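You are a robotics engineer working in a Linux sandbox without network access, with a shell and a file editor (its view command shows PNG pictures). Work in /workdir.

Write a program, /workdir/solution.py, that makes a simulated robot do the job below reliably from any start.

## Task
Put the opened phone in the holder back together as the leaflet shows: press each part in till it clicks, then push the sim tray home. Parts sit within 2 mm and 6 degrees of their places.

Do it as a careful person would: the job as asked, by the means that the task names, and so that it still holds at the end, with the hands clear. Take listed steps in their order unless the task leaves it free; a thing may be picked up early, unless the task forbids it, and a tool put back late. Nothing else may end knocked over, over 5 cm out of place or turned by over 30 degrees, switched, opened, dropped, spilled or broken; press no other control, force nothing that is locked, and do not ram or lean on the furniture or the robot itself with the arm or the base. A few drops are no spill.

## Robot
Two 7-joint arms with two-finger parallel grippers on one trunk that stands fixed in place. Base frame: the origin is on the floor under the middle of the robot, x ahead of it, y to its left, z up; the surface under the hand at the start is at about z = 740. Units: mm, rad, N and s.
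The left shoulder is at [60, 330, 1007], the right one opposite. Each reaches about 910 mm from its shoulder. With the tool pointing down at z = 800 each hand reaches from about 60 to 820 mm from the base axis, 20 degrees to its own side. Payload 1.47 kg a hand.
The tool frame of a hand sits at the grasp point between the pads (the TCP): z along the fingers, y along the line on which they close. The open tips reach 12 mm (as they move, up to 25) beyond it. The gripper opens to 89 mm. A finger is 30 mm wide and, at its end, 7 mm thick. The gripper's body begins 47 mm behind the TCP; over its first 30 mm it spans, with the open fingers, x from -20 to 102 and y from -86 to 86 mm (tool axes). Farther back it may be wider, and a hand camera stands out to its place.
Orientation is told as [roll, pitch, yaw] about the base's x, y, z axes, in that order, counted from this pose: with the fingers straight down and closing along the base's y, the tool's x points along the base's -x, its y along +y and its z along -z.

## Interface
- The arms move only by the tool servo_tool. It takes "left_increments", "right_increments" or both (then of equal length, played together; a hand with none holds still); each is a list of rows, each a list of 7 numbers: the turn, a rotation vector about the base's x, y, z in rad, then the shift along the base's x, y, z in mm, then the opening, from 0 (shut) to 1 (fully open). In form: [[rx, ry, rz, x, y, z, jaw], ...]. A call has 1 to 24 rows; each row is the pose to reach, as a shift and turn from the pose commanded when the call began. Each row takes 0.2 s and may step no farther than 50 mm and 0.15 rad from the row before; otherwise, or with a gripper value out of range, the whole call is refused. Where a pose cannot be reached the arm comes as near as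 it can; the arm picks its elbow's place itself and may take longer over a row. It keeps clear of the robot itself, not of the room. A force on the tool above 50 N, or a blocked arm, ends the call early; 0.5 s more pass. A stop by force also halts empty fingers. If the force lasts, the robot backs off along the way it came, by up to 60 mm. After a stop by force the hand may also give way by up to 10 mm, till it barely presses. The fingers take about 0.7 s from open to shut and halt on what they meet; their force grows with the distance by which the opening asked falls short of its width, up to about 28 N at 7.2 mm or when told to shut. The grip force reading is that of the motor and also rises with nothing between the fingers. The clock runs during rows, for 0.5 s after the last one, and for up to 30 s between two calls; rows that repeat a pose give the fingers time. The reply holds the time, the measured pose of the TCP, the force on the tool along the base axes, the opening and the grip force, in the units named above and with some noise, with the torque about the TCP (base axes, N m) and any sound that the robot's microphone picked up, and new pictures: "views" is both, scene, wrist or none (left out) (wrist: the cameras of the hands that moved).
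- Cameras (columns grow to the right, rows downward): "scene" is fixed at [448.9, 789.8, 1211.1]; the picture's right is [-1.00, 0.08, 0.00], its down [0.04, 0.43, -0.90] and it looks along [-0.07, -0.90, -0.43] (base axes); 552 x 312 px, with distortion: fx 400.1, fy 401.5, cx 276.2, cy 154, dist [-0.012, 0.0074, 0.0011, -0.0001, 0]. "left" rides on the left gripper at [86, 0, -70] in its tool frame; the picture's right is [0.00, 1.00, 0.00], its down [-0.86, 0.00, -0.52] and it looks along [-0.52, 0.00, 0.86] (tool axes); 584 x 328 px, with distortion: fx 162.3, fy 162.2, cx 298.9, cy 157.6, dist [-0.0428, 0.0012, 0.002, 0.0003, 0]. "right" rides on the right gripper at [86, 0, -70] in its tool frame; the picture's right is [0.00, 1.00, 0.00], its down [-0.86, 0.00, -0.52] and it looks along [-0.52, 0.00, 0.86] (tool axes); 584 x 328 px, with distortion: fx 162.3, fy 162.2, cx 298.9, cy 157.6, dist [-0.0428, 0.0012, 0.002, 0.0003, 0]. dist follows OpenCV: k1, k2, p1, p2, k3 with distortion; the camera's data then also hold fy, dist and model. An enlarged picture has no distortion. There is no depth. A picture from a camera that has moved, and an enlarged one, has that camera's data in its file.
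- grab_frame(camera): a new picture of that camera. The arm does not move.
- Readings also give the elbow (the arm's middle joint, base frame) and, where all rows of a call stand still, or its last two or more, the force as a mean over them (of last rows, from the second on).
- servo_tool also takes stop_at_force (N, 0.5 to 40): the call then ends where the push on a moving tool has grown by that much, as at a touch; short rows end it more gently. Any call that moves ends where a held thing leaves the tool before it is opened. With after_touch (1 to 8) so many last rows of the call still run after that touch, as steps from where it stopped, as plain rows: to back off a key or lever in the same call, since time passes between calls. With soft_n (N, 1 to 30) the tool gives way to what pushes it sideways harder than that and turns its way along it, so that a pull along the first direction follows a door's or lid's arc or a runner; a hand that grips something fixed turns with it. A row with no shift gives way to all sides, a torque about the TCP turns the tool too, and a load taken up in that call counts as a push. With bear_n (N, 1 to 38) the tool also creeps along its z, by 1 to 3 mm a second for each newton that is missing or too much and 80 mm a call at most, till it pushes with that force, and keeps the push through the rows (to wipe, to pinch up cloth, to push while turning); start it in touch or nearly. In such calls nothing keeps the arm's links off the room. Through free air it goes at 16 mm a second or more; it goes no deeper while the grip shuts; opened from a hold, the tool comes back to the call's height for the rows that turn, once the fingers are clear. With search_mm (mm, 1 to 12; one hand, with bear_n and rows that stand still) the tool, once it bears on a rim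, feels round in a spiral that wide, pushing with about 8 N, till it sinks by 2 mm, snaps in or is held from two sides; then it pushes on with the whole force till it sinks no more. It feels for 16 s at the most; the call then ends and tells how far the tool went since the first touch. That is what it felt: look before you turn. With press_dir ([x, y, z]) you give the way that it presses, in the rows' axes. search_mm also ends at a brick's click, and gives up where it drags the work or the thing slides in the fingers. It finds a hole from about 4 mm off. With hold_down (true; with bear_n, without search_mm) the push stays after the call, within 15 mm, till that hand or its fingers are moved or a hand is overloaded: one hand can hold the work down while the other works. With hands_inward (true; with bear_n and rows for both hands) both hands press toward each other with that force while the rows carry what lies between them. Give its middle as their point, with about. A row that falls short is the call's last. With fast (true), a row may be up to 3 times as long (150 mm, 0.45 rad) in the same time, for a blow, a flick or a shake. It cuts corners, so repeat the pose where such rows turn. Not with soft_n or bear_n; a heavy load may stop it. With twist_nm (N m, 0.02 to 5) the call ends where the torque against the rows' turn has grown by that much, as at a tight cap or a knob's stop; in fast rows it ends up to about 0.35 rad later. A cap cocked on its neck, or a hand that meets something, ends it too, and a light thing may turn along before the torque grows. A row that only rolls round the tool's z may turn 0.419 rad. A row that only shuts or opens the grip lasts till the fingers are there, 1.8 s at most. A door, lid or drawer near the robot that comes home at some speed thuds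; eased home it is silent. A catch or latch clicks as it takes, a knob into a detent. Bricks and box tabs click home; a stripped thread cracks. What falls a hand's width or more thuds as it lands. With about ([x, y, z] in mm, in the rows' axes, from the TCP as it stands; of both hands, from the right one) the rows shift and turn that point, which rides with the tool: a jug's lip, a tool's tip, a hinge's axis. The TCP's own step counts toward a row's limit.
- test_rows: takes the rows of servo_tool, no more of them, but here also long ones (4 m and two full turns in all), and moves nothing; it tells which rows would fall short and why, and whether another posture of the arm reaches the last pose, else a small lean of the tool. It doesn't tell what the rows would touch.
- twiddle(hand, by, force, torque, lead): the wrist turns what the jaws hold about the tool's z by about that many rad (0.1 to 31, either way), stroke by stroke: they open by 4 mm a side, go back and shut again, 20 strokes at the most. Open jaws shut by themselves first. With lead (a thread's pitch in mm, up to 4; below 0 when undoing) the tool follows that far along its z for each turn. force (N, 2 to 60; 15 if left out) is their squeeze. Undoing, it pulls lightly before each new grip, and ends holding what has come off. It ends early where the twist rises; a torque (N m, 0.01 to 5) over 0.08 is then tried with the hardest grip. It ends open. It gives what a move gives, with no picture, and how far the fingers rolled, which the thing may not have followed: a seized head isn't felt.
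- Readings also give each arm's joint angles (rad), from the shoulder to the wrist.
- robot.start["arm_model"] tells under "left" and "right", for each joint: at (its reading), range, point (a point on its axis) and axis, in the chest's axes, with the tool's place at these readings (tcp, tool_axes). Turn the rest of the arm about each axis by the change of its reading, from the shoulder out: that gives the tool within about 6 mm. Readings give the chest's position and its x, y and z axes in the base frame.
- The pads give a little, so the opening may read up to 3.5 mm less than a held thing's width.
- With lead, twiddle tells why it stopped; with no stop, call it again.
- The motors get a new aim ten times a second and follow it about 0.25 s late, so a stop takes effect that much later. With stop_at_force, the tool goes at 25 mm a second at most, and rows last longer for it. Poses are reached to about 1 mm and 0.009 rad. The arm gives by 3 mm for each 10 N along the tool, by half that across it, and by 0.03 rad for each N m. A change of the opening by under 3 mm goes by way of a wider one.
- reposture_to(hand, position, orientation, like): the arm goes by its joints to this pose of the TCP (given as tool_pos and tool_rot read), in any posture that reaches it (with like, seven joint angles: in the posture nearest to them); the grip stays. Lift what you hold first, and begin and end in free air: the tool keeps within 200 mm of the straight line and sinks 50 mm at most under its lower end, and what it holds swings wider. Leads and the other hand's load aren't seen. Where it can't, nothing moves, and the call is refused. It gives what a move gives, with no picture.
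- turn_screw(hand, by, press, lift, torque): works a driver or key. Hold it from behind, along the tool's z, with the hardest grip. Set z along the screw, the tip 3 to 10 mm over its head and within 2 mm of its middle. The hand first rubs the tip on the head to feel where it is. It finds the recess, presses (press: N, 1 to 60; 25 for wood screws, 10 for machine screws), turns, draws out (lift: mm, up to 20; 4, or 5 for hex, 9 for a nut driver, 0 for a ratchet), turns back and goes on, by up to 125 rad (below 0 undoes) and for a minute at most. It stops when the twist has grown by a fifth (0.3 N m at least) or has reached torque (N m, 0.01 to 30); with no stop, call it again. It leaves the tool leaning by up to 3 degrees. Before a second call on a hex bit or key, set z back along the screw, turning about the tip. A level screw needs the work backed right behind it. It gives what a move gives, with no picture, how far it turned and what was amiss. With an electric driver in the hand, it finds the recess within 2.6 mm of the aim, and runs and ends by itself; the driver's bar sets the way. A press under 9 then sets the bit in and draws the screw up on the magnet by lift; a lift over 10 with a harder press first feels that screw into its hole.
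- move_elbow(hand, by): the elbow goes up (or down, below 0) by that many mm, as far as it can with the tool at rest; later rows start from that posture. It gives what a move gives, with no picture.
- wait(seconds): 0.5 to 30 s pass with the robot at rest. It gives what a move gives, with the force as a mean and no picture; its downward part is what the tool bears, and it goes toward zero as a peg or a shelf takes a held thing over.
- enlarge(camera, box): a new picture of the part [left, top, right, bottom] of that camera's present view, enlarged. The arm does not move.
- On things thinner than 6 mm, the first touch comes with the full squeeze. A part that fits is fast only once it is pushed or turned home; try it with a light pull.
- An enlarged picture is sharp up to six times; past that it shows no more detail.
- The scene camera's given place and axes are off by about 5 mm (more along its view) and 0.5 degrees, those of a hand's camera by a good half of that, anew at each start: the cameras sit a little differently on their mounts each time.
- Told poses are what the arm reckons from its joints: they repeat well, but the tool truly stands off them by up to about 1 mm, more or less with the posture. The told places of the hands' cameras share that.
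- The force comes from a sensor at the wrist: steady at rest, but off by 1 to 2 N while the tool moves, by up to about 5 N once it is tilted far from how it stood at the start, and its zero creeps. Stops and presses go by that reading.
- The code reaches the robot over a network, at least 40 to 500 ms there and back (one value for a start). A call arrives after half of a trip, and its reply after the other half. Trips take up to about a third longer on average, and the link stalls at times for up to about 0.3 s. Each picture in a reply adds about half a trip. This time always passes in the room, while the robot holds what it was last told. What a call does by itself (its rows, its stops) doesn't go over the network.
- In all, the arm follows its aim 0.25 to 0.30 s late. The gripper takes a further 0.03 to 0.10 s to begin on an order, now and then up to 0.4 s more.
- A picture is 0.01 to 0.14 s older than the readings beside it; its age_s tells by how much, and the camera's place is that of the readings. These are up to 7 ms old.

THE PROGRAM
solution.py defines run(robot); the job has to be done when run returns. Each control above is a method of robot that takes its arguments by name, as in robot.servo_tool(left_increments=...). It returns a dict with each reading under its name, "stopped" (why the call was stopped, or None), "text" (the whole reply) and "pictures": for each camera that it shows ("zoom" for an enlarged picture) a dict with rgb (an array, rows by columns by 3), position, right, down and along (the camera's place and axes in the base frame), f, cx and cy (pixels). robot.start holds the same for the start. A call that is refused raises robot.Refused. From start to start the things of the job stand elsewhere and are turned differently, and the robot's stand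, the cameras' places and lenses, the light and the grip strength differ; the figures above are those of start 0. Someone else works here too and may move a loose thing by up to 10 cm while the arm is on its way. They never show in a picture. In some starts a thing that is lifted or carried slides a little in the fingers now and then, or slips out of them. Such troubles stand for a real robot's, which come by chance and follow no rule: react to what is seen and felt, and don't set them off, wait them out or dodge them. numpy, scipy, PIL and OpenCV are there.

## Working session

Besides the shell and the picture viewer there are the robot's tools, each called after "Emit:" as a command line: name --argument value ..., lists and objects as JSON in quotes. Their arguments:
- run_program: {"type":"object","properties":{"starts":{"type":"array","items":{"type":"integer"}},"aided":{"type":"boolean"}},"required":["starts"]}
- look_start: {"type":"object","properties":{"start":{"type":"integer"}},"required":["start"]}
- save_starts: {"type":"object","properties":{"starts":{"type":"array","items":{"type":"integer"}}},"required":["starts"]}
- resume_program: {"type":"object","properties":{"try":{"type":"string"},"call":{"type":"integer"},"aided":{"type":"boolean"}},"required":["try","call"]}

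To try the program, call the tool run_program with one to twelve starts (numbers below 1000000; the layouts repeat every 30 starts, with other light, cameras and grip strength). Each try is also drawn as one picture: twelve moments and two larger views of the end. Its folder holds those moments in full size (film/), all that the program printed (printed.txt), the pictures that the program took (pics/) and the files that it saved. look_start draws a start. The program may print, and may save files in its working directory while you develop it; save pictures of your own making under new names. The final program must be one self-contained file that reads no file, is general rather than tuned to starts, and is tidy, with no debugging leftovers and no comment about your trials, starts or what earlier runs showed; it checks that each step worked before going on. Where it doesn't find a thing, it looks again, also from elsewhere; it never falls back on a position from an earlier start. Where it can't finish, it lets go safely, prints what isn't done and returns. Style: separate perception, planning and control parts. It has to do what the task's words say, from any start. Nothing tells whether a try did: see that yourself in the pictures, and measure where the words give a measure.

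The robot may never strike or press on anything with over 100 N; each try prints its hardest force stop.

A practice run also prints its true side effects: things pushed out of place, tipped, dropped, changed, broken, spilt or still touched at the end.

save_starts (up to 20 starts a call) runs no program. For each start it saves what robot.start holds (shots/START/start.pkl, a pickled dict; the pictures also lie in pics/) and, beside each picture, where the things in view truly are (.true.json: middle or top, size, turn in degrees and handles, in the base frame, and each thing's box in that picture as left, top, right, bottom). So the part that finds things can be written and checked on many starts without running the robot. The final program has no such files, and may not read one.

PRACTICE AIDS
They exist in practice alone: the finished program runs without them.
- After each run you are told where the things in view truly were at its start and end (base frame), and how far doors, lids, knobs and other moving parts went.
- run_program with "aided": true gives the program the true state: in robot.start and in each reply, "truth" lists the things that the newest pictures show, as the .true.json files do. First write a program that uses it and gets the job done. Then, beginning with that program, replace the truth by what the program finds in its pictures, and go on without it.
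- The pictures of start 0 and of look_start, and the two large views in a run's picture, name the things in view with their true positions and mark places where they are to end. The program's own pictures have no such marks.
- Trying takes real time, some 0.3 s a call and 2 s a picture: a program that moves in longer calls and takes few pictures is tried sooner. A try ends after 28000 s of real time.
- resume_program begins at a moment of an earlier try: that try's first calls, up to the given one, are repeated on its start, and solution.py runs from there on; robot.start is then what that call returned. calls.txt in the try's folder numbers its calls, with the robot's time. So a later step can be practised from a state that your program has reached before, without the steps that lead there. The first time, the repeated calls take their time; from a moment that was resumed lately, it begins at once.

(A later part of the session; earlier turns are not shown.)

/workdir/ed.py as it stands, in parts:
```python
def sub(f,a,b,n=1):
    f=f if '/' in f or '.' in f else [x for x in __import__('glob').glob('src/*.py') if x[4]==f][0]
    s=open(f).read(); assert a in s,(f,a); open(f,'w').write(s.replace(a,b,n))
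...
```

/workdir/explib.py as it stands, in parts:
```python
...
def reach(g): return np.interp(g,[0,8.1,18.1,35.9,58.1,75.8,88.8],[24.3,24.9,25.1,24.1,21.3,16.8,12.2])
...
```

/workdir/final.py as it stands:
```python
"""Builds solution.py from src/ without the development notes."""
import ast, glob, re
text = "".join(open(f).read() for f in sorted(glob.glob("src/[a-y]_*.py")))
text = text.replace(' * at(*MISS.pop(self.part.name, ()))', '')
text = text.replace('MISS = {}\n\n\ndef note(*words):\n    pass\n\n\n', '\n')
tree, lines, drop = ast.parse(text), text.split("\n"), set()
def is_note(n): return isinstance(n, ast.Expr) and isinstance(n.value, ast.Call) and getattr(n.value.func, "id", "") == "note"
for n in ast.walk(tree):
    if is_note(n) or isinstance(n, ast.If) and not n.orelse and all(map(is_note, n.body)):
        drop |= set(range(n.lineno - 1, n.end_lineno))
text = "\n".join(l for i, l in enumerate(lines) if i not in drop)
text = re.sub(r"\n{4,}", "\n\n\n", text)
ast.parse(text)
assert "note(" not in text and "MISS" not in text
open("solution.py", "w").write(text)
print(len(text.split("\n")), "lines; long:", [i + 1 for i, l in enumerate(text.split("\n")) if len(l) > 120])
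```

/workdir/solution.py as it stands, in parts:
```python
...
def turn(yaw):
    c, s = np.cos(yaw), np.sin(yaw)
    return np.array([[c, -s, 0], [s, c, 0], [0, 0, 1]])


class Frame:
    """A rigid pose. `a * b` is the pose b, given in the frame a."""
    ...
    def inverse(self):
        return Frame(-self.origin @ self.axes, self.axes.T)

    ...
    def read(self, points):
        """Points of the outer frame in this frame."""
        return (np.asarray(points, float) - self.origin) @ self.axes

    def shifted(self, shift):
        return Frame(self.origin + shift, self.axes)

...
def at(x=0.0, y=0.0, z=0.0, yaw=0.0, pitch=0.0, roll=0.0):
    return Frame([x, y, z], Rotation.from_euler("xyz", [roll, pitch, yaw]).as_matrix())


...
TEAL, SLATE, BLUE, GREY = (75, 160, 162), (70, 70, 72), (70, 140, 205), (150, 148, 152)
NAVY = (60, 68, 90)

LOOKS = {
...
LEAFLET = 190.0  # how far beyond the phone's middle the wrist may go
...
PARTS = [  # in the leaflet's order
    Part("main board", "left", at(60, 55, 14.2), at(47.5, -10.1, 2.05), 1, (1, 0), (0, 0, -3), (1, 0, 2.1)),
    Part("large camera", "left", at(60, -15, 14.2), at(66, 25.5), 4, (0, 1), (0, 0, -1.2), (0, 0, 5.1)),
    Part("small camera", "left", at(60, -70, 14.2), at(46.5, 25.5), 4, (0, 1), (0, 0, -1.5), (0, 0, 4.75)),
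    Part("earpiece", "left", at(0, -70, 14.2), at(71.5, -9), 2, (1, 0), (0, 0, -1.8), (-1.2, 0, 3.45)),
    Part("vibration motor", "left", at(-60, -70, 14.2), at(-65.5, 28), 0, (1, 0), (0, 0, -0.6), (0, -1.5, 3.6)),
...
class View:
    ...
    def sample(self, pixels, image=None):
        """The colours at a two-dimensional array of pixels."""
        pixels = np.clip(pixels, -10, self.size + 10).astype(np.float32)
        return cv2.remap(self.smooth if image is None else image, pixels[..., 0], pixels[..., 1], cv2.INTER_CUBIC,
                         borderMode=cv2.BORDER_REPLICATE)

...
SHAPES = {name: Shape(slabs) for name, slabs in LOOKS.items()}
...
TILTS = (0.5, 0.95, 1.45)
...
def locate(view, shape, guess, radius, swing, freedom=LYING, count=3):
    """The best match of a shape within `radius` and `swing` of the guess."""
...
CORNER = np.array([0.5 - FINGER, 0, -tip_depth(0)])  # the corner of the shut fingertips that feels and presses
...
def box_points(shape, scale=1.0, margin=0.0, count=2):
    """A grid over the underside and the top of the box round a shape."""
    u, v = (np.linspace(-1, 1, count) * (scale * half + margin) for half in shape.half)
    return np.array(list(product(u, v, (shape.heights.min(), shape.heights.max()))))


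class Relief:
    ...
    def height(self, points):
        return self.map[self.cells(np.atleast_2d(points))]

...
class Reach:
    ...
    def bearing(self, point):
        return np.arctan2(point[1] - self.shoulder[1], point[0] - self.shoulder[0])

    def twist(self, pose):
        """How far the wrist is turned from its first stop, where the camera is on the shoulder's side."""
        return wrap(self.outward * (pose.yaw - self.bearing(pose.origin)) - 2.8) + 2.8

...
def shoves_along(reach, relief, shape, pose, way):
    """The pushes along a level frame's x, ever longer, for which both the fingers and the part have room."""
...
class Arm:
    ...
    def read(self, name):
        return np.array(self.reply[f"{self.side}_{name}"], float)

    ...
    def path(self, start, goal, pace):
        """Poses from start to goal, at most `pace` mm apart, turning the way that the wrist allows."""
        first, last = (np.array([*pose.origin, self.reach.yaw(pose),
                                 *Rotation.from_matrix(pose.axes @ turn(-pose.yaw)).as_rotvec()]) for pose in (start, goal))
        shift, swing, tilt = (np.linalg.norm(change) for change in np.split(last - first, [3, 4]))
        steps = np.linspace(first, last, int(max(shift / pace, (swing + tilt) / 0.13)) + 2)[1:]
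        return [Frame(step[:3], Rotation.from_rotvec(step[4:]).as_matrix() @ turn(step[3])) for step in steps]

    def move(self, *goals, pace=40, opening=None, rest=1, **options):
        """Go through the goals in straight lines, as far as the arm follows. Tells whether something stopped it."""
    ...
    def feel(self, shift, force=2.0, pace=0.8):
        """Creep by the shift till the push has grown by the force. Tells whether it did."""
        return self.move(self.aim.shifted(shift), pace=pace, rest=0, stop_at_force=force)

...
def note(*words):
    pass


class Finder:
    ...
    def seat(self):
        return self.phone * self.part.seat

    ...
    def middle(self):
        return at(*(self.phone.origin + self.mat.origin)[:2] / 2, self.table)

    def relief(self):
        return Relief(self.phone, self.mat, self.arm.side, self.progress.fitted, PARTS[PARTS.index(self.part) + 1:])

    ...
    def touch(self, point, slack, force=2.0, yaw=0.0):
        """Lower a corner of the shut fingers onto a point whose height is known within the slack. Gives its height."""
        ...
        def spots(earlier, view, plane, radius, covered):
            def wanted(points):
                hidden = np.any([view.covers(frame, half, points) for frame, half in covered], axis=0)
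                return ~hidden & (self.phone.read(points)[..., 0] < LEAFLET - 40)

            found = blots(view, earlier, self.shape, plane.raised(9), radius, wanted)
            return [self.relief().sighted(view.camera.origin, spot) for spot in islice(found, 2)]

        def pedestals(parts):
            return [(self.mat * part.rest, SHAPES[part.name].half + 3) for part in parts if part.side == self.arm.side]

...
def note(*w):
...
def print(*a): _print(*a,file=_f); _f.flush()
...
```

```bash
cd /workdir; cat src/j_fit.py src/k_run.py; cat tail_t.py devlib.py
```

```text
# ---------------------------------------------------------------------------------------------------------------------
# The job: handling the parts
# ---------------------------------------------------------------------------------------------------------------------

SQUEEZE = {"vibration motor": 6, "battery": 3.5, "cover": 4}  # else 2.5; a firm grip keeps the round motor level
ATTEMPTS = 14


class Handler(Finder):
    """Grips, carries, lays down, draws along and presses the part."""

    def reach_for(self, pose, grip):
        """Lower the open fingers round the part, after a last look at it. Gives its pose."""
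        arm, part = self.arm, self.part
        up = np.cross(np.cross((pose * grip.hand).axes[:, 1], [0, 0, 1]), (pose * grip.hand).axes[:, 1])
        rise = 16 - min(part.hold[2] + 3, 0) + self.shape.radius * np.sin(pose.tilt)
        self.go((pose * grip.hand).shifted(rise * up), grip.width + 14)
        view = arm.look(at(*pose.origin), self.shape.radius + 5)
        match = locate(view, self.shape, pose, 4, 0.05 if part.symmetry else 0, (1, 1, 0.02, 1e-3, 1e-3, 0.05))
        note("before grip", part.name, match, view, pose)
        if match.score > 0.6 - 0.12 * (not grip.slack) and match.colour > 0.45:
            pose = match.pose
        elif not grip.slack:
            raise Trouble("it is no longer where it was")
        hand = pose * grip.hand
        if arm.move(hand.shifted(up * (grip.slack and grip.slack + 2)), pace=3.5, opening=grip.width + 7, stop_at_force=3):
            raise Trouble("the fingers met something on their way down")
        if grip.slack:
            arm.feel(hand.origin - arm.aim.origin)
            note("* pinch short by", (arm.pose.origin - hand.origin) @ up, "slack", grip.slack)
        else:
            arm.settle(hand, (0.6, 0.6, 0.5))
        return pose

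    def lift(self, grip, held):
        arm = self.arm
        note("grip", arm.gap, arm.read("grip_force"), round(np.degrees(grip.hand.tilt)))
        self.held = held
        arm.move(*(arm.aim.raised(up) for up in (4, 8, 20)), pace=12, rest=0)
        if not arm.holds(grip.width):
            raise Trouble("it did not stay in the fingers")

    def pick(self, pose, grip):
        pose = self.reach_for(pose, grip)
        self.arm.ease_fingers(grip.width - SQUEEZE.get(self.part.name, 2.5) - (1.2 if grip.slack else 0))
        held = self.arm.pose.inverse() * pose
        held.origin[1] = grip.hand.inverse().origin[1]
        self.lift(grip, held)

    def release(self):
        arm = self.arm
        self.held = None
        arm.ease_fingers(arm.gap + 5)
        arm.move(arm.aim.raised(4), arm.aim.raised(30), pace=16)

    def approach(self, hand):
        """Carry the part to a hand pose in the phone's frame, and measure the phone from there or from a little aside."""
        for aside in (0, 30, 60, 90, 120):
            stand = hand.shifted([0, aside * self.reach.outward, aside / 4])
            marks = self.marks_in_sight(stand, stand * self.held, self.arm.gap)
            if marks and self.reach.allows(self.phone * stand):
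                self.go(self.phone * stand)
                if self.refresh_phone(marks):
                    break
        if not self.arm.is_at(self.phone * hand, 6):
            self.go(self.phone * hand)

    def set_down(self, grip, place):
        """Line the held part up over a place, lower it till it or the fingers touch, and let it go."""
        arm = self.arm
        self.see_in_hand(grip)
        now = arm.pose * self.held
        over = at(*place.origin[:2], now.origin[2] - 3, place.yaw)
        hand = over * self.held.inverse()
        if now.tilt < 0.06 or not self.reach.allows(hand, hand.raised(-10)):
            hand = over * now.levelled().inverse() * arm.pose
        arm.move(hand, pace=4, stop_at_force=4)
        aim = hand
        for _ in range(4):
            touched = arm.feel([0, 0, place.origin[2] - (arm.pose * self.held).origin[2] - 3], 1.5)
            miss = (arm.pose.origin - hand.origin) * [1, 1, 0]
            note("down", touched, miss, (arm.pose * self.held).origin[2] - place.origin[2])
            if not arm.holds(grip.width):
                raise Trouble("it left the fingers")
            if np.linalg.norm(miss) < 0.4:
                break
            aim = aim.shifted(-0.3 * miss)
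            arm.move(Frame([*aim.origin[:2], arm.pose.origin[2] + 3], hand.axes), pace=4)
        if grip.slack:
            arm.move(arm.aim.raised(0.7))
        self.release()

    def lay_down(self):
        """Put the held part down on the mat, as nearly right side up as the hand can turn it."""
        arm = self.arm
        hand, place = plan_laying(self.reach, self.relief(), self.mat, self.part, arm.pose, self.held, arm.gap)
        note("* lay down", place, np.degrees(place.tilt), np.degrees((hand * self.held).tilt), "hand", hand, np.degrees(hand.tilt))
        self.go(hand.raised(18))
        arm.move(hand.raised(7), pace=4, stop_at_force=4)
        arm.feel([0, 0, -12], 1.5)
        note("* touched", arm.pose.origin - hand.origin, arm.gap)
        self.whereabouts = place
        self.release()

    def drag(self, spot, shift, swing=0.0):
        """Put a fingertip on a spot of a part that lies in the phone, and draw and turn the part with it."""
        arm = self.arm
        self.touch(spot, 4.5)
        pressed, pivot = arm.aim.raised(-1.4), at(*spot)
        goal = pivot.shifted(shift + 0.7 * shift / max(np.linalg.norm(shift), 1)) * at(yaw=swing) * pivot.inverse() * pressed
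        arm.move(pressed, goal, pace=1.5, stop_at_force=8)
        note("* dragged", shift, np.degrees(swing), arm.read("wrist_force"))
        arm.move(arm.aim.raised(3), arm.aim.raised(14), pace=11, rest=0)

    def shove(self, hand, shift):
        """Lower the shut fingers to just above the ground at that pose, and push what lies before them by the shift."""
        arm = self.arm
        self.go(hand.raised(20), 0)
        if arm.move(hand.raised(3), pace=4, stop_at_force=4):
            raise Trouble("the fingers met something on their way down")
        start = arm.aim.raised(0.5) if arm.feel([0, 0, -4]) else hand.raised(0.7)
        stuck = arm.move(start, start.shifted(shift), pace=4, stop_at_force=8) and arm.is_at(start, 12)
        note("* shoved", shift, arm.pose.origin - start.origin, arm.read("wrist_force"))
        back = arm.aim.shifted(-5 * shift / np.linalg.norm(shift))
        arm.move(back, back.raised(12), pace=8, rest=0)
        if stuck:
            raise Trouble("it is stuck")

    def press(self, part, forces=(5, 9)):
        """Press on a part in the phone, harder each time, till it clicks."""
        arm, owed = self.arm, self.progress.owed
        crown = (self.phone * part.seat).place(part.crown)
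        height = self.touch(crown + [0, 0, 1], 4, 3)
        note("press", 3, height - crown[2], self.progress.owed)
        for force in forces:
            if self.progress.owed < max(owed, 1):
                break
            arm.feel([0, 0, -3 - 0.7 * force], force)
            note("press", force, arm.pose.place(CORNER)[2] - crown[2], self.progress.owed)
        arm.move(arm.aim.raised(12), pace=6, rest=0)

    def let_go(self):
        """After a mishap, empty the hand where that does no harm."""
        arm = self.arm
        if self.held and arm.grips:
            with suppress(Trouble):
                self.lay_down()
        if self.held and arm.grips:
            arm.feel([0, 0, self.table - arm.pose.origin[2]], 2, 4)
        if self.held:
            self.whereabouts, self.held = arm.pose.levelled(), None
        arm.move(arm.aim.raised(2), opening=arm.gap + 5, rest=3)


class Fitter(Handler):
    """Brings one part after another home, whatever happens to it on the way."""

    def fit(self, part):
        self.part, self.whereabouts, failures, losses = part, None, 0, 0
        self.progress.owed, self.progress.pops = int(part is not TRAY), 0
        for _ in range(ATTEMPTS):
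            try:
                if self.advance(self.find(failures), failures):
                    self.progress.fitted.append(part)
                    return
                failures = 0
            except Trouble as trouble:
                note("RETRY", trouble)
                reason, failures, losses = trouble, failures + 1, losses + isinstance(trouble, Lost)
                if losses == 2 or isinstance(trouble, Jammed):
                    raise
                self.let_go()
        raise Trouble(reason if failures else "it does not come to lie as it should")

    def find(self, failures):
        """The part's pose. A quick look serves where it lies on its pedestal or in its place; else it is hunted for."""
        part, last, pose = self.part, self.whereabouts, None
        if last is None or failures % 3 != 2 and lies_at(part, last, self.mat * part.rest, 3, 0.08):
            pose = self.find_on_mat()
            if pose:
                self.overviews[PARTS.index(part)] = self.overlook()
                note("overview", part.name, self.overviews[PARTS.index(part)])
        elif failures % 3 != 2 and part is not TRAY and np.hypot(*(last.origin - self.seat.origin)[:2]) < 1:
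            pose = self.find_in_phone(last.yaw)
        elif not failures and abs(last.tilt - QUARTER) < 0.1:
            pose = self.confirm(self.shape, last)
        self.whereabouts = pose or self.hunt((last or self.mat * part.rest).origin)
        return self.whereabouts

    def advance(self, pose, failures):
        """Take the next step with the part at that pose, another one after each failure. Tells whether it is home."""
        part = self.part
        if part is not TRAY and lies_at(part, pose, self.seat, 6, 0.5) and failures % 3 != 2:
            return self.bed_in(pose, 0.6, (5, 9, 15)) if failures else self.bed_in(pose, 1.5, (5, 9))
        rest = self.mat * part.rest
        if lies_at(part, pose, rest, 5, 0.08) and abs(pose.origin[2] - rest.origin[2]) < 3 and failures % 3 != 2:
            pose = rest * offset(part, pose, rest)
            if part is TRAY:
                return self.fit_tray(pose)
            plans = [(plan_grip(self.reach, part, pose, self.seat), self.seat)]
        else:
            plans = plan_pinches(self.reach, self.relief(), part, pose, rest if part is TRAY else self.seat)
        if not plans or failures % 5 == 4:
            shoves = plan_shoves(self.reach, self.relief(), part, pose)
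            if shoves:
                self.shove(*shoves[failures % len(shoves)])
            elif np.all(abs(self.phone.read(pose.origin)) < (80, 38, 14)):
                inward = (self.phone.origin - pose.origin) * [1, 1, 0]
                self.drag(pose.place(box_points(self.shape, 0)).max(0), 12 * inward / np.linalg.norm(inward))
            else:
                raise Trouble("the fingers cannot get at it")
            return False
        grip, place = plans[max(failures - 1, 0) % len(plans)]
        if grip.slack:
            note("* pinch", len(plans), np.degrees((pose * grip.hand).tilt), pose * grip.hand, "to", place)
        self.pick(pose, grip)
        self.deliver(grip, place)
        return False

    def deliver(self, grip, place):
        """Take the held part to its place in the phone, or the sim tray to its pedestal, or lay it down."""
        if place is None:
            self.lay_down()
        elif self.part is TRAY:
            self.go((place * grip.hand).raised(14))
            self.set_down(grip, place)
            self.whereabouts = None
        else:
            seat = self.phone.inverse() * place
            self.approach((seat * grip.hand).raised(14))
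            self.set_down(grip, self.phone * seat * at(*MISS.pop(self.part.name, ())))
            self.whereabouts = self.phone * seat

    def bed_in(self, pose, tolerance, forces):
        """Draw a part that lies over its place into it, and press it. Tells whether it is home."""
        part = self.part
        for _ in range(4):
            local = offset(part, pose, self.seat).levelled()
            self.whereabouts = at(*self.seat.origin, pose.yaw - local.yaw)
            ready = lined_up(part, local, tolerance) or self.progress.owed <= 0 and sits(part, local)
            if ready:
                break
            spot = (self.seat * local).place(part.crown)
            self.drag(spot, (self.seat.place(part.crown) - spot) * [1, 1, 0], -local.yaw)
            pose = self.find_in_phone(self.whereabouts.yaw)
            if pose is None:
                raise Trouble("it has gone astray")
        self.press(part, forces)
        self.refasten()
        if self.progress.owed > 0:
            raise Trouble("it does not click")
        if not ready:
            pose = self.find_in_phone(self.whereabouts.yaw)
            if pose is None or not sits(part, offset(part, pose, self.seat)):
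                raise Trouble("it sits askew")
        return True

    def refasten(self):
        """Press again what has been heard to spring out, beginning with the parts nearest to the one in work."""
        def distance(part):
            return np.linalg.norm(np.maximum(abs(part.seat.read(self.part.seat.origin)[:2]) - SHAPES[part.name].half, 0))

        for part in sorted(reversed(self.progress.fitted), key=distance):
            if 0 < self.progress.owed <= self.progress.pops:
                self.press(part)

    # --- the sim tray

    def see_tray(self, guess, sag):
        view = self.arm.look(guess, 18)
        match = locate(view, self.shape, guess, 4, 0, (2, 2, sag, 0.1, 0.2, 0.05))
        note("tray", TRAY.name, match, view, guess)
        if match.score < 0.5:
            raise Trouble("it is not to be seen between the fingers")
        return view, match.pose

    def grip_tray(self, pose, grip):
        """Grip the tray again and again till it stays flat, and lift it.

        Gives how far off the camera is when it judges the tray's distance by its size.
        """
        arm = self.arm
        pose = self.reach_for(pose, grip)
        for _ in range(4):
            arm.ease_fingers(grip.width - 2.5)
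            view, seen = self.see_tray(pose, 3)
            if seen.tilt < 0.05:
                flat = view.slide(seen, pose.origin[2])
                bias = (flat.origin - seen.origin) @ arm.pose.axes
                self.lift(grip, arm.pose.inverse() * flat)
                return bias
            arm.ease_fingers(grip.width + 5)
        raise Trouble("it tips over in the fingers")

    def feel_cover(self, grip):
        """The height of the phone's floor, by a touch on the cover with the tips that reach below the held tray."""
        arm = self.arm
        tips = [[x, 0, -tip_depth(grip.width)] for x in (-FINGER, FINGER)]
        hand = self.phone * at(TRAY.seat.origin[0]) * grip.hand
        hand = hand.raised(self.phone.origin[2] + COVER_TOP - hand.place(tips)[:, 2].min())
        self.go(hand.raised(9))
        arm.move(hand.raised(4), pace=4, stop_at_force=4)
        if not arm.feel([0, 0, -8]):
            raise Trouble("the fingers did not feel the cover")
        return arm.pose.place(tips)[:, 2].min() - COVER_TOP

    def slide_in(self, grip, bias):
        """Feed the held tray into its slot till the fingers are nearly at the phone. Gives its pose there."""
        def feed(distance, force):
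            arm.feel(distance * inward, force)
            note("slot", mouth.read((arm.pose * self.held).origin), arm.read("wrist_force"))
            return mouth.read((arm.pose * self.held).origin)[1]

        arm = self.arm
        floor = self.feel_cover(grip)
        self.approach(MOUTH * at(0, -8) * self.held.inverse())
        note("floor felt - seen", floor - self.phone.origin[2])
        self.phone = at(*self.phone.origin[:2], floor, self.phone.yaw)
        seen = self.see_tray(arm.pose * self.held.shifted(-bias), 1)[1]
        self.held = (arm.pose.inverse() * seen).shifted(bias)
        mouth, inward = self.phone * MOUTH, self.phone.axes[:, 1]
        for height in (0, 0.4, -0.4, 0.8, -0.8, 1.2, -1.2, 1.7, -1.7):
            hand = mouth * at(0, -4, height) * self.held.inverse()
            arm.move(hand, pace=4)
            arm.settle(hand, (0.35, 1, 0.2), hop=-3 * inward)
            depth = feed(11, 1.5)
            for _ in range(2):
                if 1.2 < depth < 5:  # caught on the edge of the floor inside
                    arm.move(arm.aim.shifted(-0.7 * inward).raised(0.35))
                    depth = feed(5, 3)
            if depth > 5 and feed(13.5 - depth, 3) > 10:
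                return arm.pose * self.held
            arm.move(arm.aim.shifted(-(mouth.read((arm.pose * self.held).origin)[1] + 4) * inward), pace=3)
            if not arm.holds(grip.width):
                raise Trouble("it left the fingers")
        raise Trouble("it does not enter its slot")

    def push_tray(self, height, lean, force):
        """Push on the end of the tray, lightly: a hard push at the phone's side would spring the cover."""
        arm, inward = self.arm, self.phone.axes[:, 1]
        hand = self.phone * at(TRAY.seat.origin[0], -SIDE - 22, height, -QUARTER, max(lean, 0.3)) * at(*-CORNER)
        self.go(hand, 0)
        arm.settle(hand, (2, 2, 0.3), hop=-3 * inward)
        arm.feel(25 * inward, force, 1.2)
        note("pushed", -SIDE - self.phone.read(arm.pose.place(CORNER))[1], self.phone.read(arm.pose.place(CORNER))[2] - height)
        arm.move(arm.aim.shifted(-20 * inward), pace=8)

    def see_overhang(self):
        slot = self.phone * at(TRAY.seat.origin[0], -SIDE - 8)
        self.face(slot.origin, 55)
        view = self.arm.look(slot, 24)
        note("* overhang", "-", view, tray_overhang(view, self.phone), dict(phone=(self.phone.origin, self.phone.axes)))
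        return tray_overhang(view, self.phone)

    def fit_tray(self, pose):
        arm = self.arm
        grip = plan_grip(self.reach, TRAY, pose, self.phone * MOUTH * at(0, 15))
        tray = self.slide_in(grip, self.grip_tray(pose, grip))
        height, self.held, self.whereabouts = self.phone.read(tray.origin)[2] - 0.3, None, tray
        arm.ease_fingers(grip.width + 8)
        arm.move(*(arm.aim.shifted(-back * self.phone.axes[:, 1]) for back in (6, 20)), pace=8)
        if self.see_overhang() < 6:
            raise Trouble("it did not stay in its slot")
        for force, lower in ((3, 0), (3, 0.7), (4, 0), (6, 0.7), (9, 0)):
            self.refasten()
            self.push_tray(height - lower, grip.hand.tilt, force)
            if self.see_overhang() < 0.8 and self.progress.owed <= 0:
                return True
        raise Jammed("it does not go home")


def assemble(hands):
    for hand in hands.values():
        with suppress(Trouble):
            hand.arm.unwind(hand.rest)
        hand.park()
    working = None
    for side, part in [(side, None) for side in hands] + [(part.side, part) for part in PARTS]:
        if working and working is not hands[side]:
            working.park()
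        working = hands[side]
        if part:
            working.fit(part)
        else:
            working.measure_phone()


def run(robot):
    progress = Progress()
    hands = {side: Fitter(robot, side, progress) for side in ("right", "left")}
    try:
        assemble(hands)
        print("The phone is back together.")
    except Trouble as trouble:
        undone = [part.name for part in PARTS if part not in progress.fitted]
        print(f"Stopped at the {undone[0]}: {trouble}. Not done: {', '.join(undone)}.")
    for hand in hands.values():
        with suppress(Trouble):
            hand.let_go()
            hand.park()
ONLY=None; DROPS={}; FLIP=[]; STOP=None
_Fitter=Fitter
class Fitter(_Fitter):
    def fit(s,part):
        if ONLY and part.name not in ONLY: return
        print('=====',part.name,'%.0f/%.0fs'%(s.arm.reply['clock'],_time.time()-_T0)); s.flip=part.name in FLIP
        try: super().fit(part); RES.append(part.name+':True')
        except Trouble as t:
            print('TROUBLE',t); RES.append(part.name+':False'); note('* TRUTH',truth_of(s,part))
            if not ONLY: raise
    def hunt(s,point):
        try: p=super().hunt(point)
        except Trouble:
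            s.overlook(); note('* TRUTH',truth_of(s,s.part),point); raise
        t=truth_of(s,s.part); c=p.place(box_points(s.shape).mean(0))
        note('* found',s.phone.read(c)+[0,0,PHONE_FLOOR],'tilt %.0f'%np.degrees(p.tilt),*(('err',np.round(c-t[0]['centre']),'true tilt',t[0]['tilt']) if t else ()),'%.0fs'%(_time.time()-_T0))
        return p
    def drop(s,f):
        a=s.arm; f,side=f if isinstance(f,tuple) else (f,0); r=s.mat*s.part.rest; e=s.seat
        now=a.aim*s.held; d=e.origin-r.origin; d[2]=0; d/=np.linalg.norm(d)
        P=at(*(r.origin+f*(e.origin-r.origin)+[side,0,0]),now.yaw+min(f,1)*wrap(e.yaw-now.yaw)*s.first)*now.levelled().inverse()*now
        s.first=0
        g=P*s.held.inverse()
        if not s.reach.allows(g): g=a.aim.shifted(P.origin-now.origin)
        g=g.raised(s.table+43-min(g.place(hand_points(0))[:,2].min(),(g*s.held).place(box_points(s.shape))[:,2].min()))
        s.go(g.shifted(-25*d)); w=a.gap+5; note('* DROP',f,side)
        try: a.play([g.shifted(k*d) for k in (-20,0,20,30,30)],[a.opening,w,w,w,w])
        except Trouble: pass
        a.opening=w
        raise Trouble('dropped on purpose')
    def lift(s,grip,held):
        super().lift(grip,held); s.first=not grip.slack
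        if DROPS.get(s.part.name): s.drop(DROPS[s.part.name].pop(0))
    def advance(s,pose,failures):
        if s.flip:
            s.flip=False; s.arm.move(s.arm.aim)
            fake=pose*at(z=s.shape.body.top)*OVER
            for _ in range(2):
                grip,_=([(g,None) for g in sorted(pinches_of(s.reach,s.relief(),s.part,fake),key=lambda g:laying(s.part,g.hand)[1])]+[(0,0)])[0]
                if not grip: raise TimeUp
                s.pick(fake,grip); s.lay_down(); fake=s.whereabouts
                if fake.tilt<1: break
            note('* FLIPPED'); s.whereabouts=fake.levelled(); return False
        return super().advance(pose,failures)
    def measure_phone(s):
        if not ONLY or any(p.side==s.arm.side and p.name in ONLY for p in PARTS): super().measure_phone()
_run=run
def run(robot):
    try: _run(robot)
    except TimeUp: RES.append('TIME UP')
    summary(); _print('real %.0f s'%(_time.time()-_T0))
import pickle
np.set_printoptions(precision=2,suppress=True,linewidth=170)
LOG=[]
def note(*w):
    out=[]; view=[x for x in w if isinstance(x,View)]; m=[x for x in w if isinstance(x,Match)]; fr=[x for x in w if isinstance(x,Frame)]
    for x in w:
        if isinstance(x,Match):
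            d=fr[0].step_to(x.pose)*[1,1,1,57.3,57.3,57.3] if fr else np.r_[x.pose.origin,np.degrees(x.pose.yaw)]
            out.append('%s s%.2f c%.2f'%(np.round(d,1),x.score,x.colour))
        elif isinstance(x,Frame):
            if not m: out.append(str(np.r_[x.origin,np.degrees(x.yaw)]))
        elif isinstance(x,(View,dict)): pass
        elif isinstance(x,(float,np.floating)): out.append('%.2f'%x)
        else: out.append(str(x))
    if view:
        v=view[0]; fz=lambda f:(f.origin,f.axes)
        LOG.append(dict(tag=w[0],name=w[1],img=np.clip(v.image,0,255).astype(np.uint8),camera=fz(v.camera),focal=v.focal,centre=v.centre,dist=v.dist,pose=fz(m[0].pose) if m else None,guess=fz(fr[0]) if fr else None))
        LOG[-1].update(*[x for x in w if isinstance(x,dict)])
        with open('log.pkl','ab') as f: pickle.dump(LOG[-1],f)
        out.append('#%d'%(len(LOG)-1))
    print(*out)
RES=[]; _print=print; _f=open('notes.txt','w')
def print(*a): _print(*a,file=_f); _f.flush()
def summary(): _print('FAILED',[r for r in RES if 'True' not in r])
TRUE={'main board':'green main board','large camera':'large silver camera','small camera':'small gold camera','earpiece':'black earpiece','vibration motor':'motor','charging board':'blue charging board','loudspeaker':'grey loudspeaker','battery':'silver phone battery','ribbon':'orange ribbon link','shield':'black board shield','cover':'teal back cover','sim tray':'loaded sim tray'}
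def truth_of(h,part):
    r=h.arm.robot.grab_frame(camera=h.arm.side)
    return [{k:t[k] for k in ('centre','yaw','tilt','foot_top_z','size')} for t in r.get('truth',[]) if TRUE[part.name] in t['name']]
import time as _time
_T0=_time.time(); LIMIT=900
class TimeUp(BaseException): pass
_order=Arm.order
def _guarded(s,*a,**k):
    if _time.time()-_T0>LIMIT: raise TimeUp
    return _order(s,*a,**k)
Arm.order=_guarded
```

```bash
cd /workdir; python final.py; awk 'length>120 {print NR": "$0}' solution.py; cat ed.py
```

```text
1714 lines; long: [315, 469, 471, 482, 506, 538, 800, 806, 880, 898, 913, 990, 999, 1095, 1302, 1327, 1357, 1386, 1436, 1579]
315:         back.points, back.normals, back.contrast = (np.tile(a, (2, 1)) for a in (back.points, back.normals, back.contrast))
469:     sharp, was_sharp = (np.linalg.norm(cv2.morphologyEx(plan, cv2.MORPH_GRADIENT, near), axis=2) for plan in (now, ground))
471:     merit = cv2.GaussianBlur(np.minimum(np.linalg.norm(change, axis=2), 1.5) * alike * outlined * shown, (0, 0), size / 3)
482:     before, after = (np.sqrt(abs(view.sample(where[None])[0]) / np.median(view.image)) for view, where in zip(views, pixels))
506:     planes = [at(*point, yaw, tilt) for tilt in TILTS for yaw in np.linspace(0, 2 * np.pi, 1 + int(14 * np.sin(tilt)), False)]
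538:     """Which points the camera at `eye` sees past the fingers and a held thing of that half size, in the hand's frame."""
800:         width, length = abs(turn(yaw)[:2, :2].T @ [body.length, body.width])[::-1] if part.symmetry else [body.width] * 2
806:         level = Frame(middle.place([share * length / 2, 0, 0]), np.column_stack([ahead, across, np.cross(ahead, across)]))
880:         goal, place = foot * at(pitch=steep) * hinge.inverse() * held.inverse(), foot * at(pitch=final) * hinge.inverse()
898:             blocked = np.any(relief.height(ahead) > ahead[:, 2] + step) or relief.phone.read(ahead)[:, 0].max() > LEAFLET - 50
913:     ways = [list(shoves_along(reach, relief, shape, pose, at(*pose.place(box_points(shape)).mean(0), yaw))) for yaw in yaws]
990:         like = [-self.reach.outward * self.reach.bearing(pose.origin), 0.4, 0, 1.9, 0, 1, self.reach.twist(pose) - np.pi]
999:                                  *Rotation.from_matrix(pose.axes @ turn(-pose.yaw)).as_rotvec()]) for pose in (start, goal))
1095:     """Finds things with one arm. The two arms reckon places a little differently, so each keeps its own measurements."""
1302:             yield from spots(None, view, at(*point[:2], self.table), 200, [phone, *bolts, *pedestals(PARTS[index + 1:])])
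1327:         firm, slid = (locate(view, self.shape, guess, 5, 0, (*along * give, 0.7 * give, 0.1, 0.1, 0.02)) for give in (1, 4))
1357:         if arm.move(hand.shifted(up * (grip.slack and grip.slack + 2)), pace=3.5, opening=grip.width + 7, stop_at_force=3):
1386:         """Carry the part to a hand pose in the phone's frame, and measure the phone from there or from a little aside."""
1436:         goal = pivot.shifted(shift + 0.7 * shift / max(np.linalg.norm(shift), 1)) * at(yaw=swing) * pivot.inverse() * pressed
1579:             return np.linalg.norm(np.maximum(abs(part.seat.read(self.part.seat.origin)[:2]) - SHAPES[part.name].half, 0))
def sub(f,a,b,n=1):
    f=f if '/' in f or '.' in f else [x for x in __import__('glob').glob('src/*.py') if x[4]==f][0]
    s=open(f).read(); assert a in s,(f,a); open(f,'w').write(s.replace(a,b,n))
def cut(f,a,b,new):
    f=[x for x in __import__('glob').glob('src/*.py') if x[4]==f][0]; s=open(f).read()
    i=s.index(a); j=s.index(b,i) if b else len(s)
    open(f,'w').write(s[:i]+new+s[j:])
```

```bash
cd /workdir; cat > /tmp/e.py <<'EOF'
from ed import *
sub('e','''        back.points, back.normals, back.contrast = (np.tile(a, (2, 1)) for a in (back.points, back.normals, back.contrast))
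''','''        back.points, back.normals = np.tile(back.points, (2, 1)), np.tile(back.normals, (2, 1))
        back.contrast = np.tile(back.contrast, (2, 1))
''')
sub('f','''    sharp, was_sharp = (np.linalg.norm(cv2.morphologyEx(plan, cv2.MORPH_GRADIENT, near), axis=2) for plan in (now, ground))
''','''    sharp, was_sharp = (np.linalg.norm(cv2.morphologyEx(plan, cv2.MORPH_GRADIENT, near), axis=2)
                        for plan in (now, ground))
''')
sub('f','''    merit = cv2.GaussianBlur(np.minimum(np.linalg.norm(change, axis=2), 1.5) * alike * outlined * shown, (0, 0), size / 3)
''','''    merit = np.minimum(np.linalg.norm(change, axis=2), 1.5) * alike * outlined * shown
    merit = cv2.GaussianBlur(merit, (0, 0), size / 3)
''')
sub('f','''    before, after = (np.sqrt(abs(view.sample(where[None])[0]) / np.median(view.image)) for view, where in zip(views, pixels))
''','''    before, after = (np.sqrt(abs(view.sample(where[None])[0]) / np.median(view.image))
                     for view, where in zip(views, pixels))
''')
sub('f','''    planes = [at(*point, yaw, tilt) for tilt in TILTS for yaw in np.linspace(0, 2 * np.pi, 1 + int(14 * np.sin(tilt)), False)]
''','''    planes = [at(*point, yaw, tilt) for tilt in TILTS
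              for yaw in np.linspace(0, 2 * np.pi, 1 + int(14 * np.sin(tilt)), False)]
''')
sub('f','''"""Which points the camera at `eye` sees past the fingers and a held thing of that half size, in the hand's frame."""''',
'''"""Which points the eye sees past the fingers and a held thing of that half size, all in the hand's frame."""''')
sub('g','''        width, length = abs(turn(yaw)[:2, :2].T @ [body.length, body.width])[::-1] if part.symmetry else [body.width] * 2
''','''        length, width = abs(turn(yaw)[:2, :2].T @ [body.length, body.width]) if part.symmetry else [body.width] * 2
''')
sub('g','''        level = Frame(middle.place([share * length / 2, 0, 0]), np.column_stack([ahead, across, np.cross(ahead, across)]))
''','''        axes = np.column_stack([ahead, across, np.cross(ahead, across)])
        level = Frame(middle.place([share * length / 2, 0, 0]), axes)
''')
sub('g','''        goal, place = foot * at(pitch=steep) * hinge.inverse() * held.inverse(), foot * at(pitch=final) * hinge.inverse()
''','''        goal = foot * at(pitch=steep) * hinge.inverse() * held.inverse()
        place = foot * at(pitch=final) * hinge.inverse()
''')
sub('g','''            blocked = np.any(relief.height(ahead) > ahead[:, 2] + step) or relief.phone.read(ahead)[:, 0].max() > LEAFLET - 50
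''','''            blocked = np.any(relief.height(ahead) > ahead[:, 2] + step)
            blocked |= relief.phone.read(ahead)[:, 0].max() > LEAFLET - 50
''')
sub('g','''    ways = [list(shoves_along(reach, relief, shape, pose, at(*pose.place(box_points(shape)).mean(0), yaw))) for yaw in yaws]
''','''    middle = pose.place(box_points(shape)).mean(0)
    ways = [list(shoves_along(reach, relief, shape, pose, at(*middle, yaw))) for yaw in yaws]
''')
sub('h','''        like = [-self.reach.outward * self.reach.bearing(pose.origin), 0.4, 0, 1.9, 0, 1, self.reach.twist(pose) - np.pi]
''','''        reach = self.reach
        like = [-reach.outward * reach.bearing(pose.origin), 0.4, 0, 1.9, 0, 1, reach.twist(pose) - np.pi]
''')
sub('h','''        first, last = (np.array([*pose.origin, self.reach.yaw(pose),
                                 *Rotation.from_matrix(pose.axes @ turn(-pose.yaw)).as_rotvec()]) for pose in (start, goal))
''','''        def numbers(pose):
            lean = Rotation.from_matrix(pose.axes @ turn(-pose.yaw)).as_rotvec()
            return np.array([*pose.origin, self.reach.yaw(pose), *lean])

        first, last = numbers(start), numbers(goal)
''')
sub('i','''"""Finds things with one arm. The two arms reckon places a little differently, so each keeps its own measurements."""''',
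'''"""Finds things with one arm. The arms reckon places a little differently, so each keeps its own measurements."""''')
sub('i','''            yield from spots(None, view, at(*point[:2], self.table), 200, [phone, *bolts, *pedestals(PARTS[index + 1:])])
''','''            known = [phone, *bolts, *pedestals(PARTS[index + 1:])]
            yield from spots(None, view, at(*point[:2], self.table), 200, known)
''')
sub('i','''        firm, slid = (locate(view, self.shape, guess, 5, 0, (*along * give, 0.7 * give, 0.1, 0.1, 0.02)) for give in (1, 4))
''','''        firm, slid = (locate(view, self.shape, guess, 5, 0, (*along * give, 0.7 * give, 0.1, 0.1, 0.02))
                      for give in (1, 4))
''')
sub('j','''        if arm.move(hand.shifted(up * (grip.slack and grip.slack + 2)), pace=3.5, opening=grip.width + 7, stop_at_force=3):
''','''        above = hand.shifted(up * (grip.slack and grip.slack + 2))
        if arm.move(above, pace=3.5, opening=grip.width + 7, stop_at_force=3):
''')
sub('j','''"""Carry the part to a hand pose in the phone's frame, and measure the phone from there or from a little aside."""''',
'''"""Carry the part to a hand pose in the phone's frame, and measure the phone from there or from aside."""''')
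sub('j','''        goal = pivot.shifted(shift + 0.7 * shift / max(np.linalg.norm(shift), 1)) * at(yaw=swing) * pivot.inverse() * pressed
''','''        lag = 0.7 * shift / max(np.linalg.norm(shift), 1)
        goal = pivot.shifted(shift + lag) * at(yaw=swing) * pivot.inverse() * pressed
''')
sub('j','''            return np.linalg.norm(np.maximum(abs(part.seat.read(self.part.seat.origin)[:2]) - SHAPES[part.name].half, 0))
''','''            apart = abs(part.seat.read(self.part.seat.origin)[:2]) - SHAPES[part.name].half
            return np.linalg.norm(np.maximum(apart, 0))
''')
EOF
python /tmp/e.py 2>&1 || PYTHONPATH=$PYTHONPATH:/workdir python /tmp/e.py; python final.py; python -c "
import solution; print('ok')"
```

```text
1732 lines; long: []
ok
```

```bash
cd /workdir; cat > unused.py <<'EOF'
import ast
t=ast.parse(open('solution.py').read())
for f in ast.walk(t):
    if isinstance(f,ast.FunctionDef):
        st={n.id for n in ast.walk(f) if isinstance(n,ast.Name) and isinstance(n.ctx,ast.Store)}
        ld={n.id for n in ast.walk(f) if isinstance(n,ast.Name) and isinstance(n.ctx,ast.Load)}
        ar={a.arg for a in f.args.args}
        for v in (st|ar)-ld-{'_','self'}: print(f.name,f.lineno,v)
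names={n.id for n in ast.walk(t) if isinstance(n,ast.Name) and isinstance(n.ctx,ast.Load)}|{n.attr for n in ast.walk(t) if isinstance(n,ast.Attribute) and isinstance(n.ctx,ast.Load)}
for n in ast.walk(t):
    if isinstance(n,(ast.FunctionDef,ast.ClassDef)) and n.name not in names and not n.name.startswith('__'): print('def',n.name)
    if isinstance(n,ast.Attribute) and isinstance(n.ctx,ast.Store) and n.attr not in names: print('attr',n.attr)
for n in t.body:
    if isinstance(n,ast.Assign):
        for x in ast.walk(n):
            if isinstance(x,ast.Name) and isinstance(x.ctx,ast.Store) and x.id not in names: print('const',x.id)
EOF
python unused.py
```

```text
set_down 1413 touched
press 1470 height
const NAVY
```

```bash
cd /workdir; python - <<'EOF'
from ed import *
sub('c','NAVY = (60, 68, 90)\n','')
sub('j','''            touched = arm.feel([0, 0, place.origin[2] - (arm.pose * self.held).origin[2] - 3], 1.5)''','''            arm.feel([0, 0, place.origin[2] - (arm.pose * self.held).origin[2] - 3], 1.5)''')
sub('j','''note("down", touched, miss''','''note("down", bool(arm.reply["stopped"]), miss''')
sub('j','''        height = self.touch(crown + [0, 0, 1], 4, 3)
        note("press", 3, height - crown[2], self.progress.owed)''','''        self.touch(crown + [0, 0, 1], 4, 3)
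        note("press", 3, arm.pose.place(CORNER)[2] - crown[2], self.progress.owed)''')
EOF
python final.py; python unused.py; cp solution.py old/final_047.py; cp -r src old/src_047
```

```text
1731 lines; long: []
```

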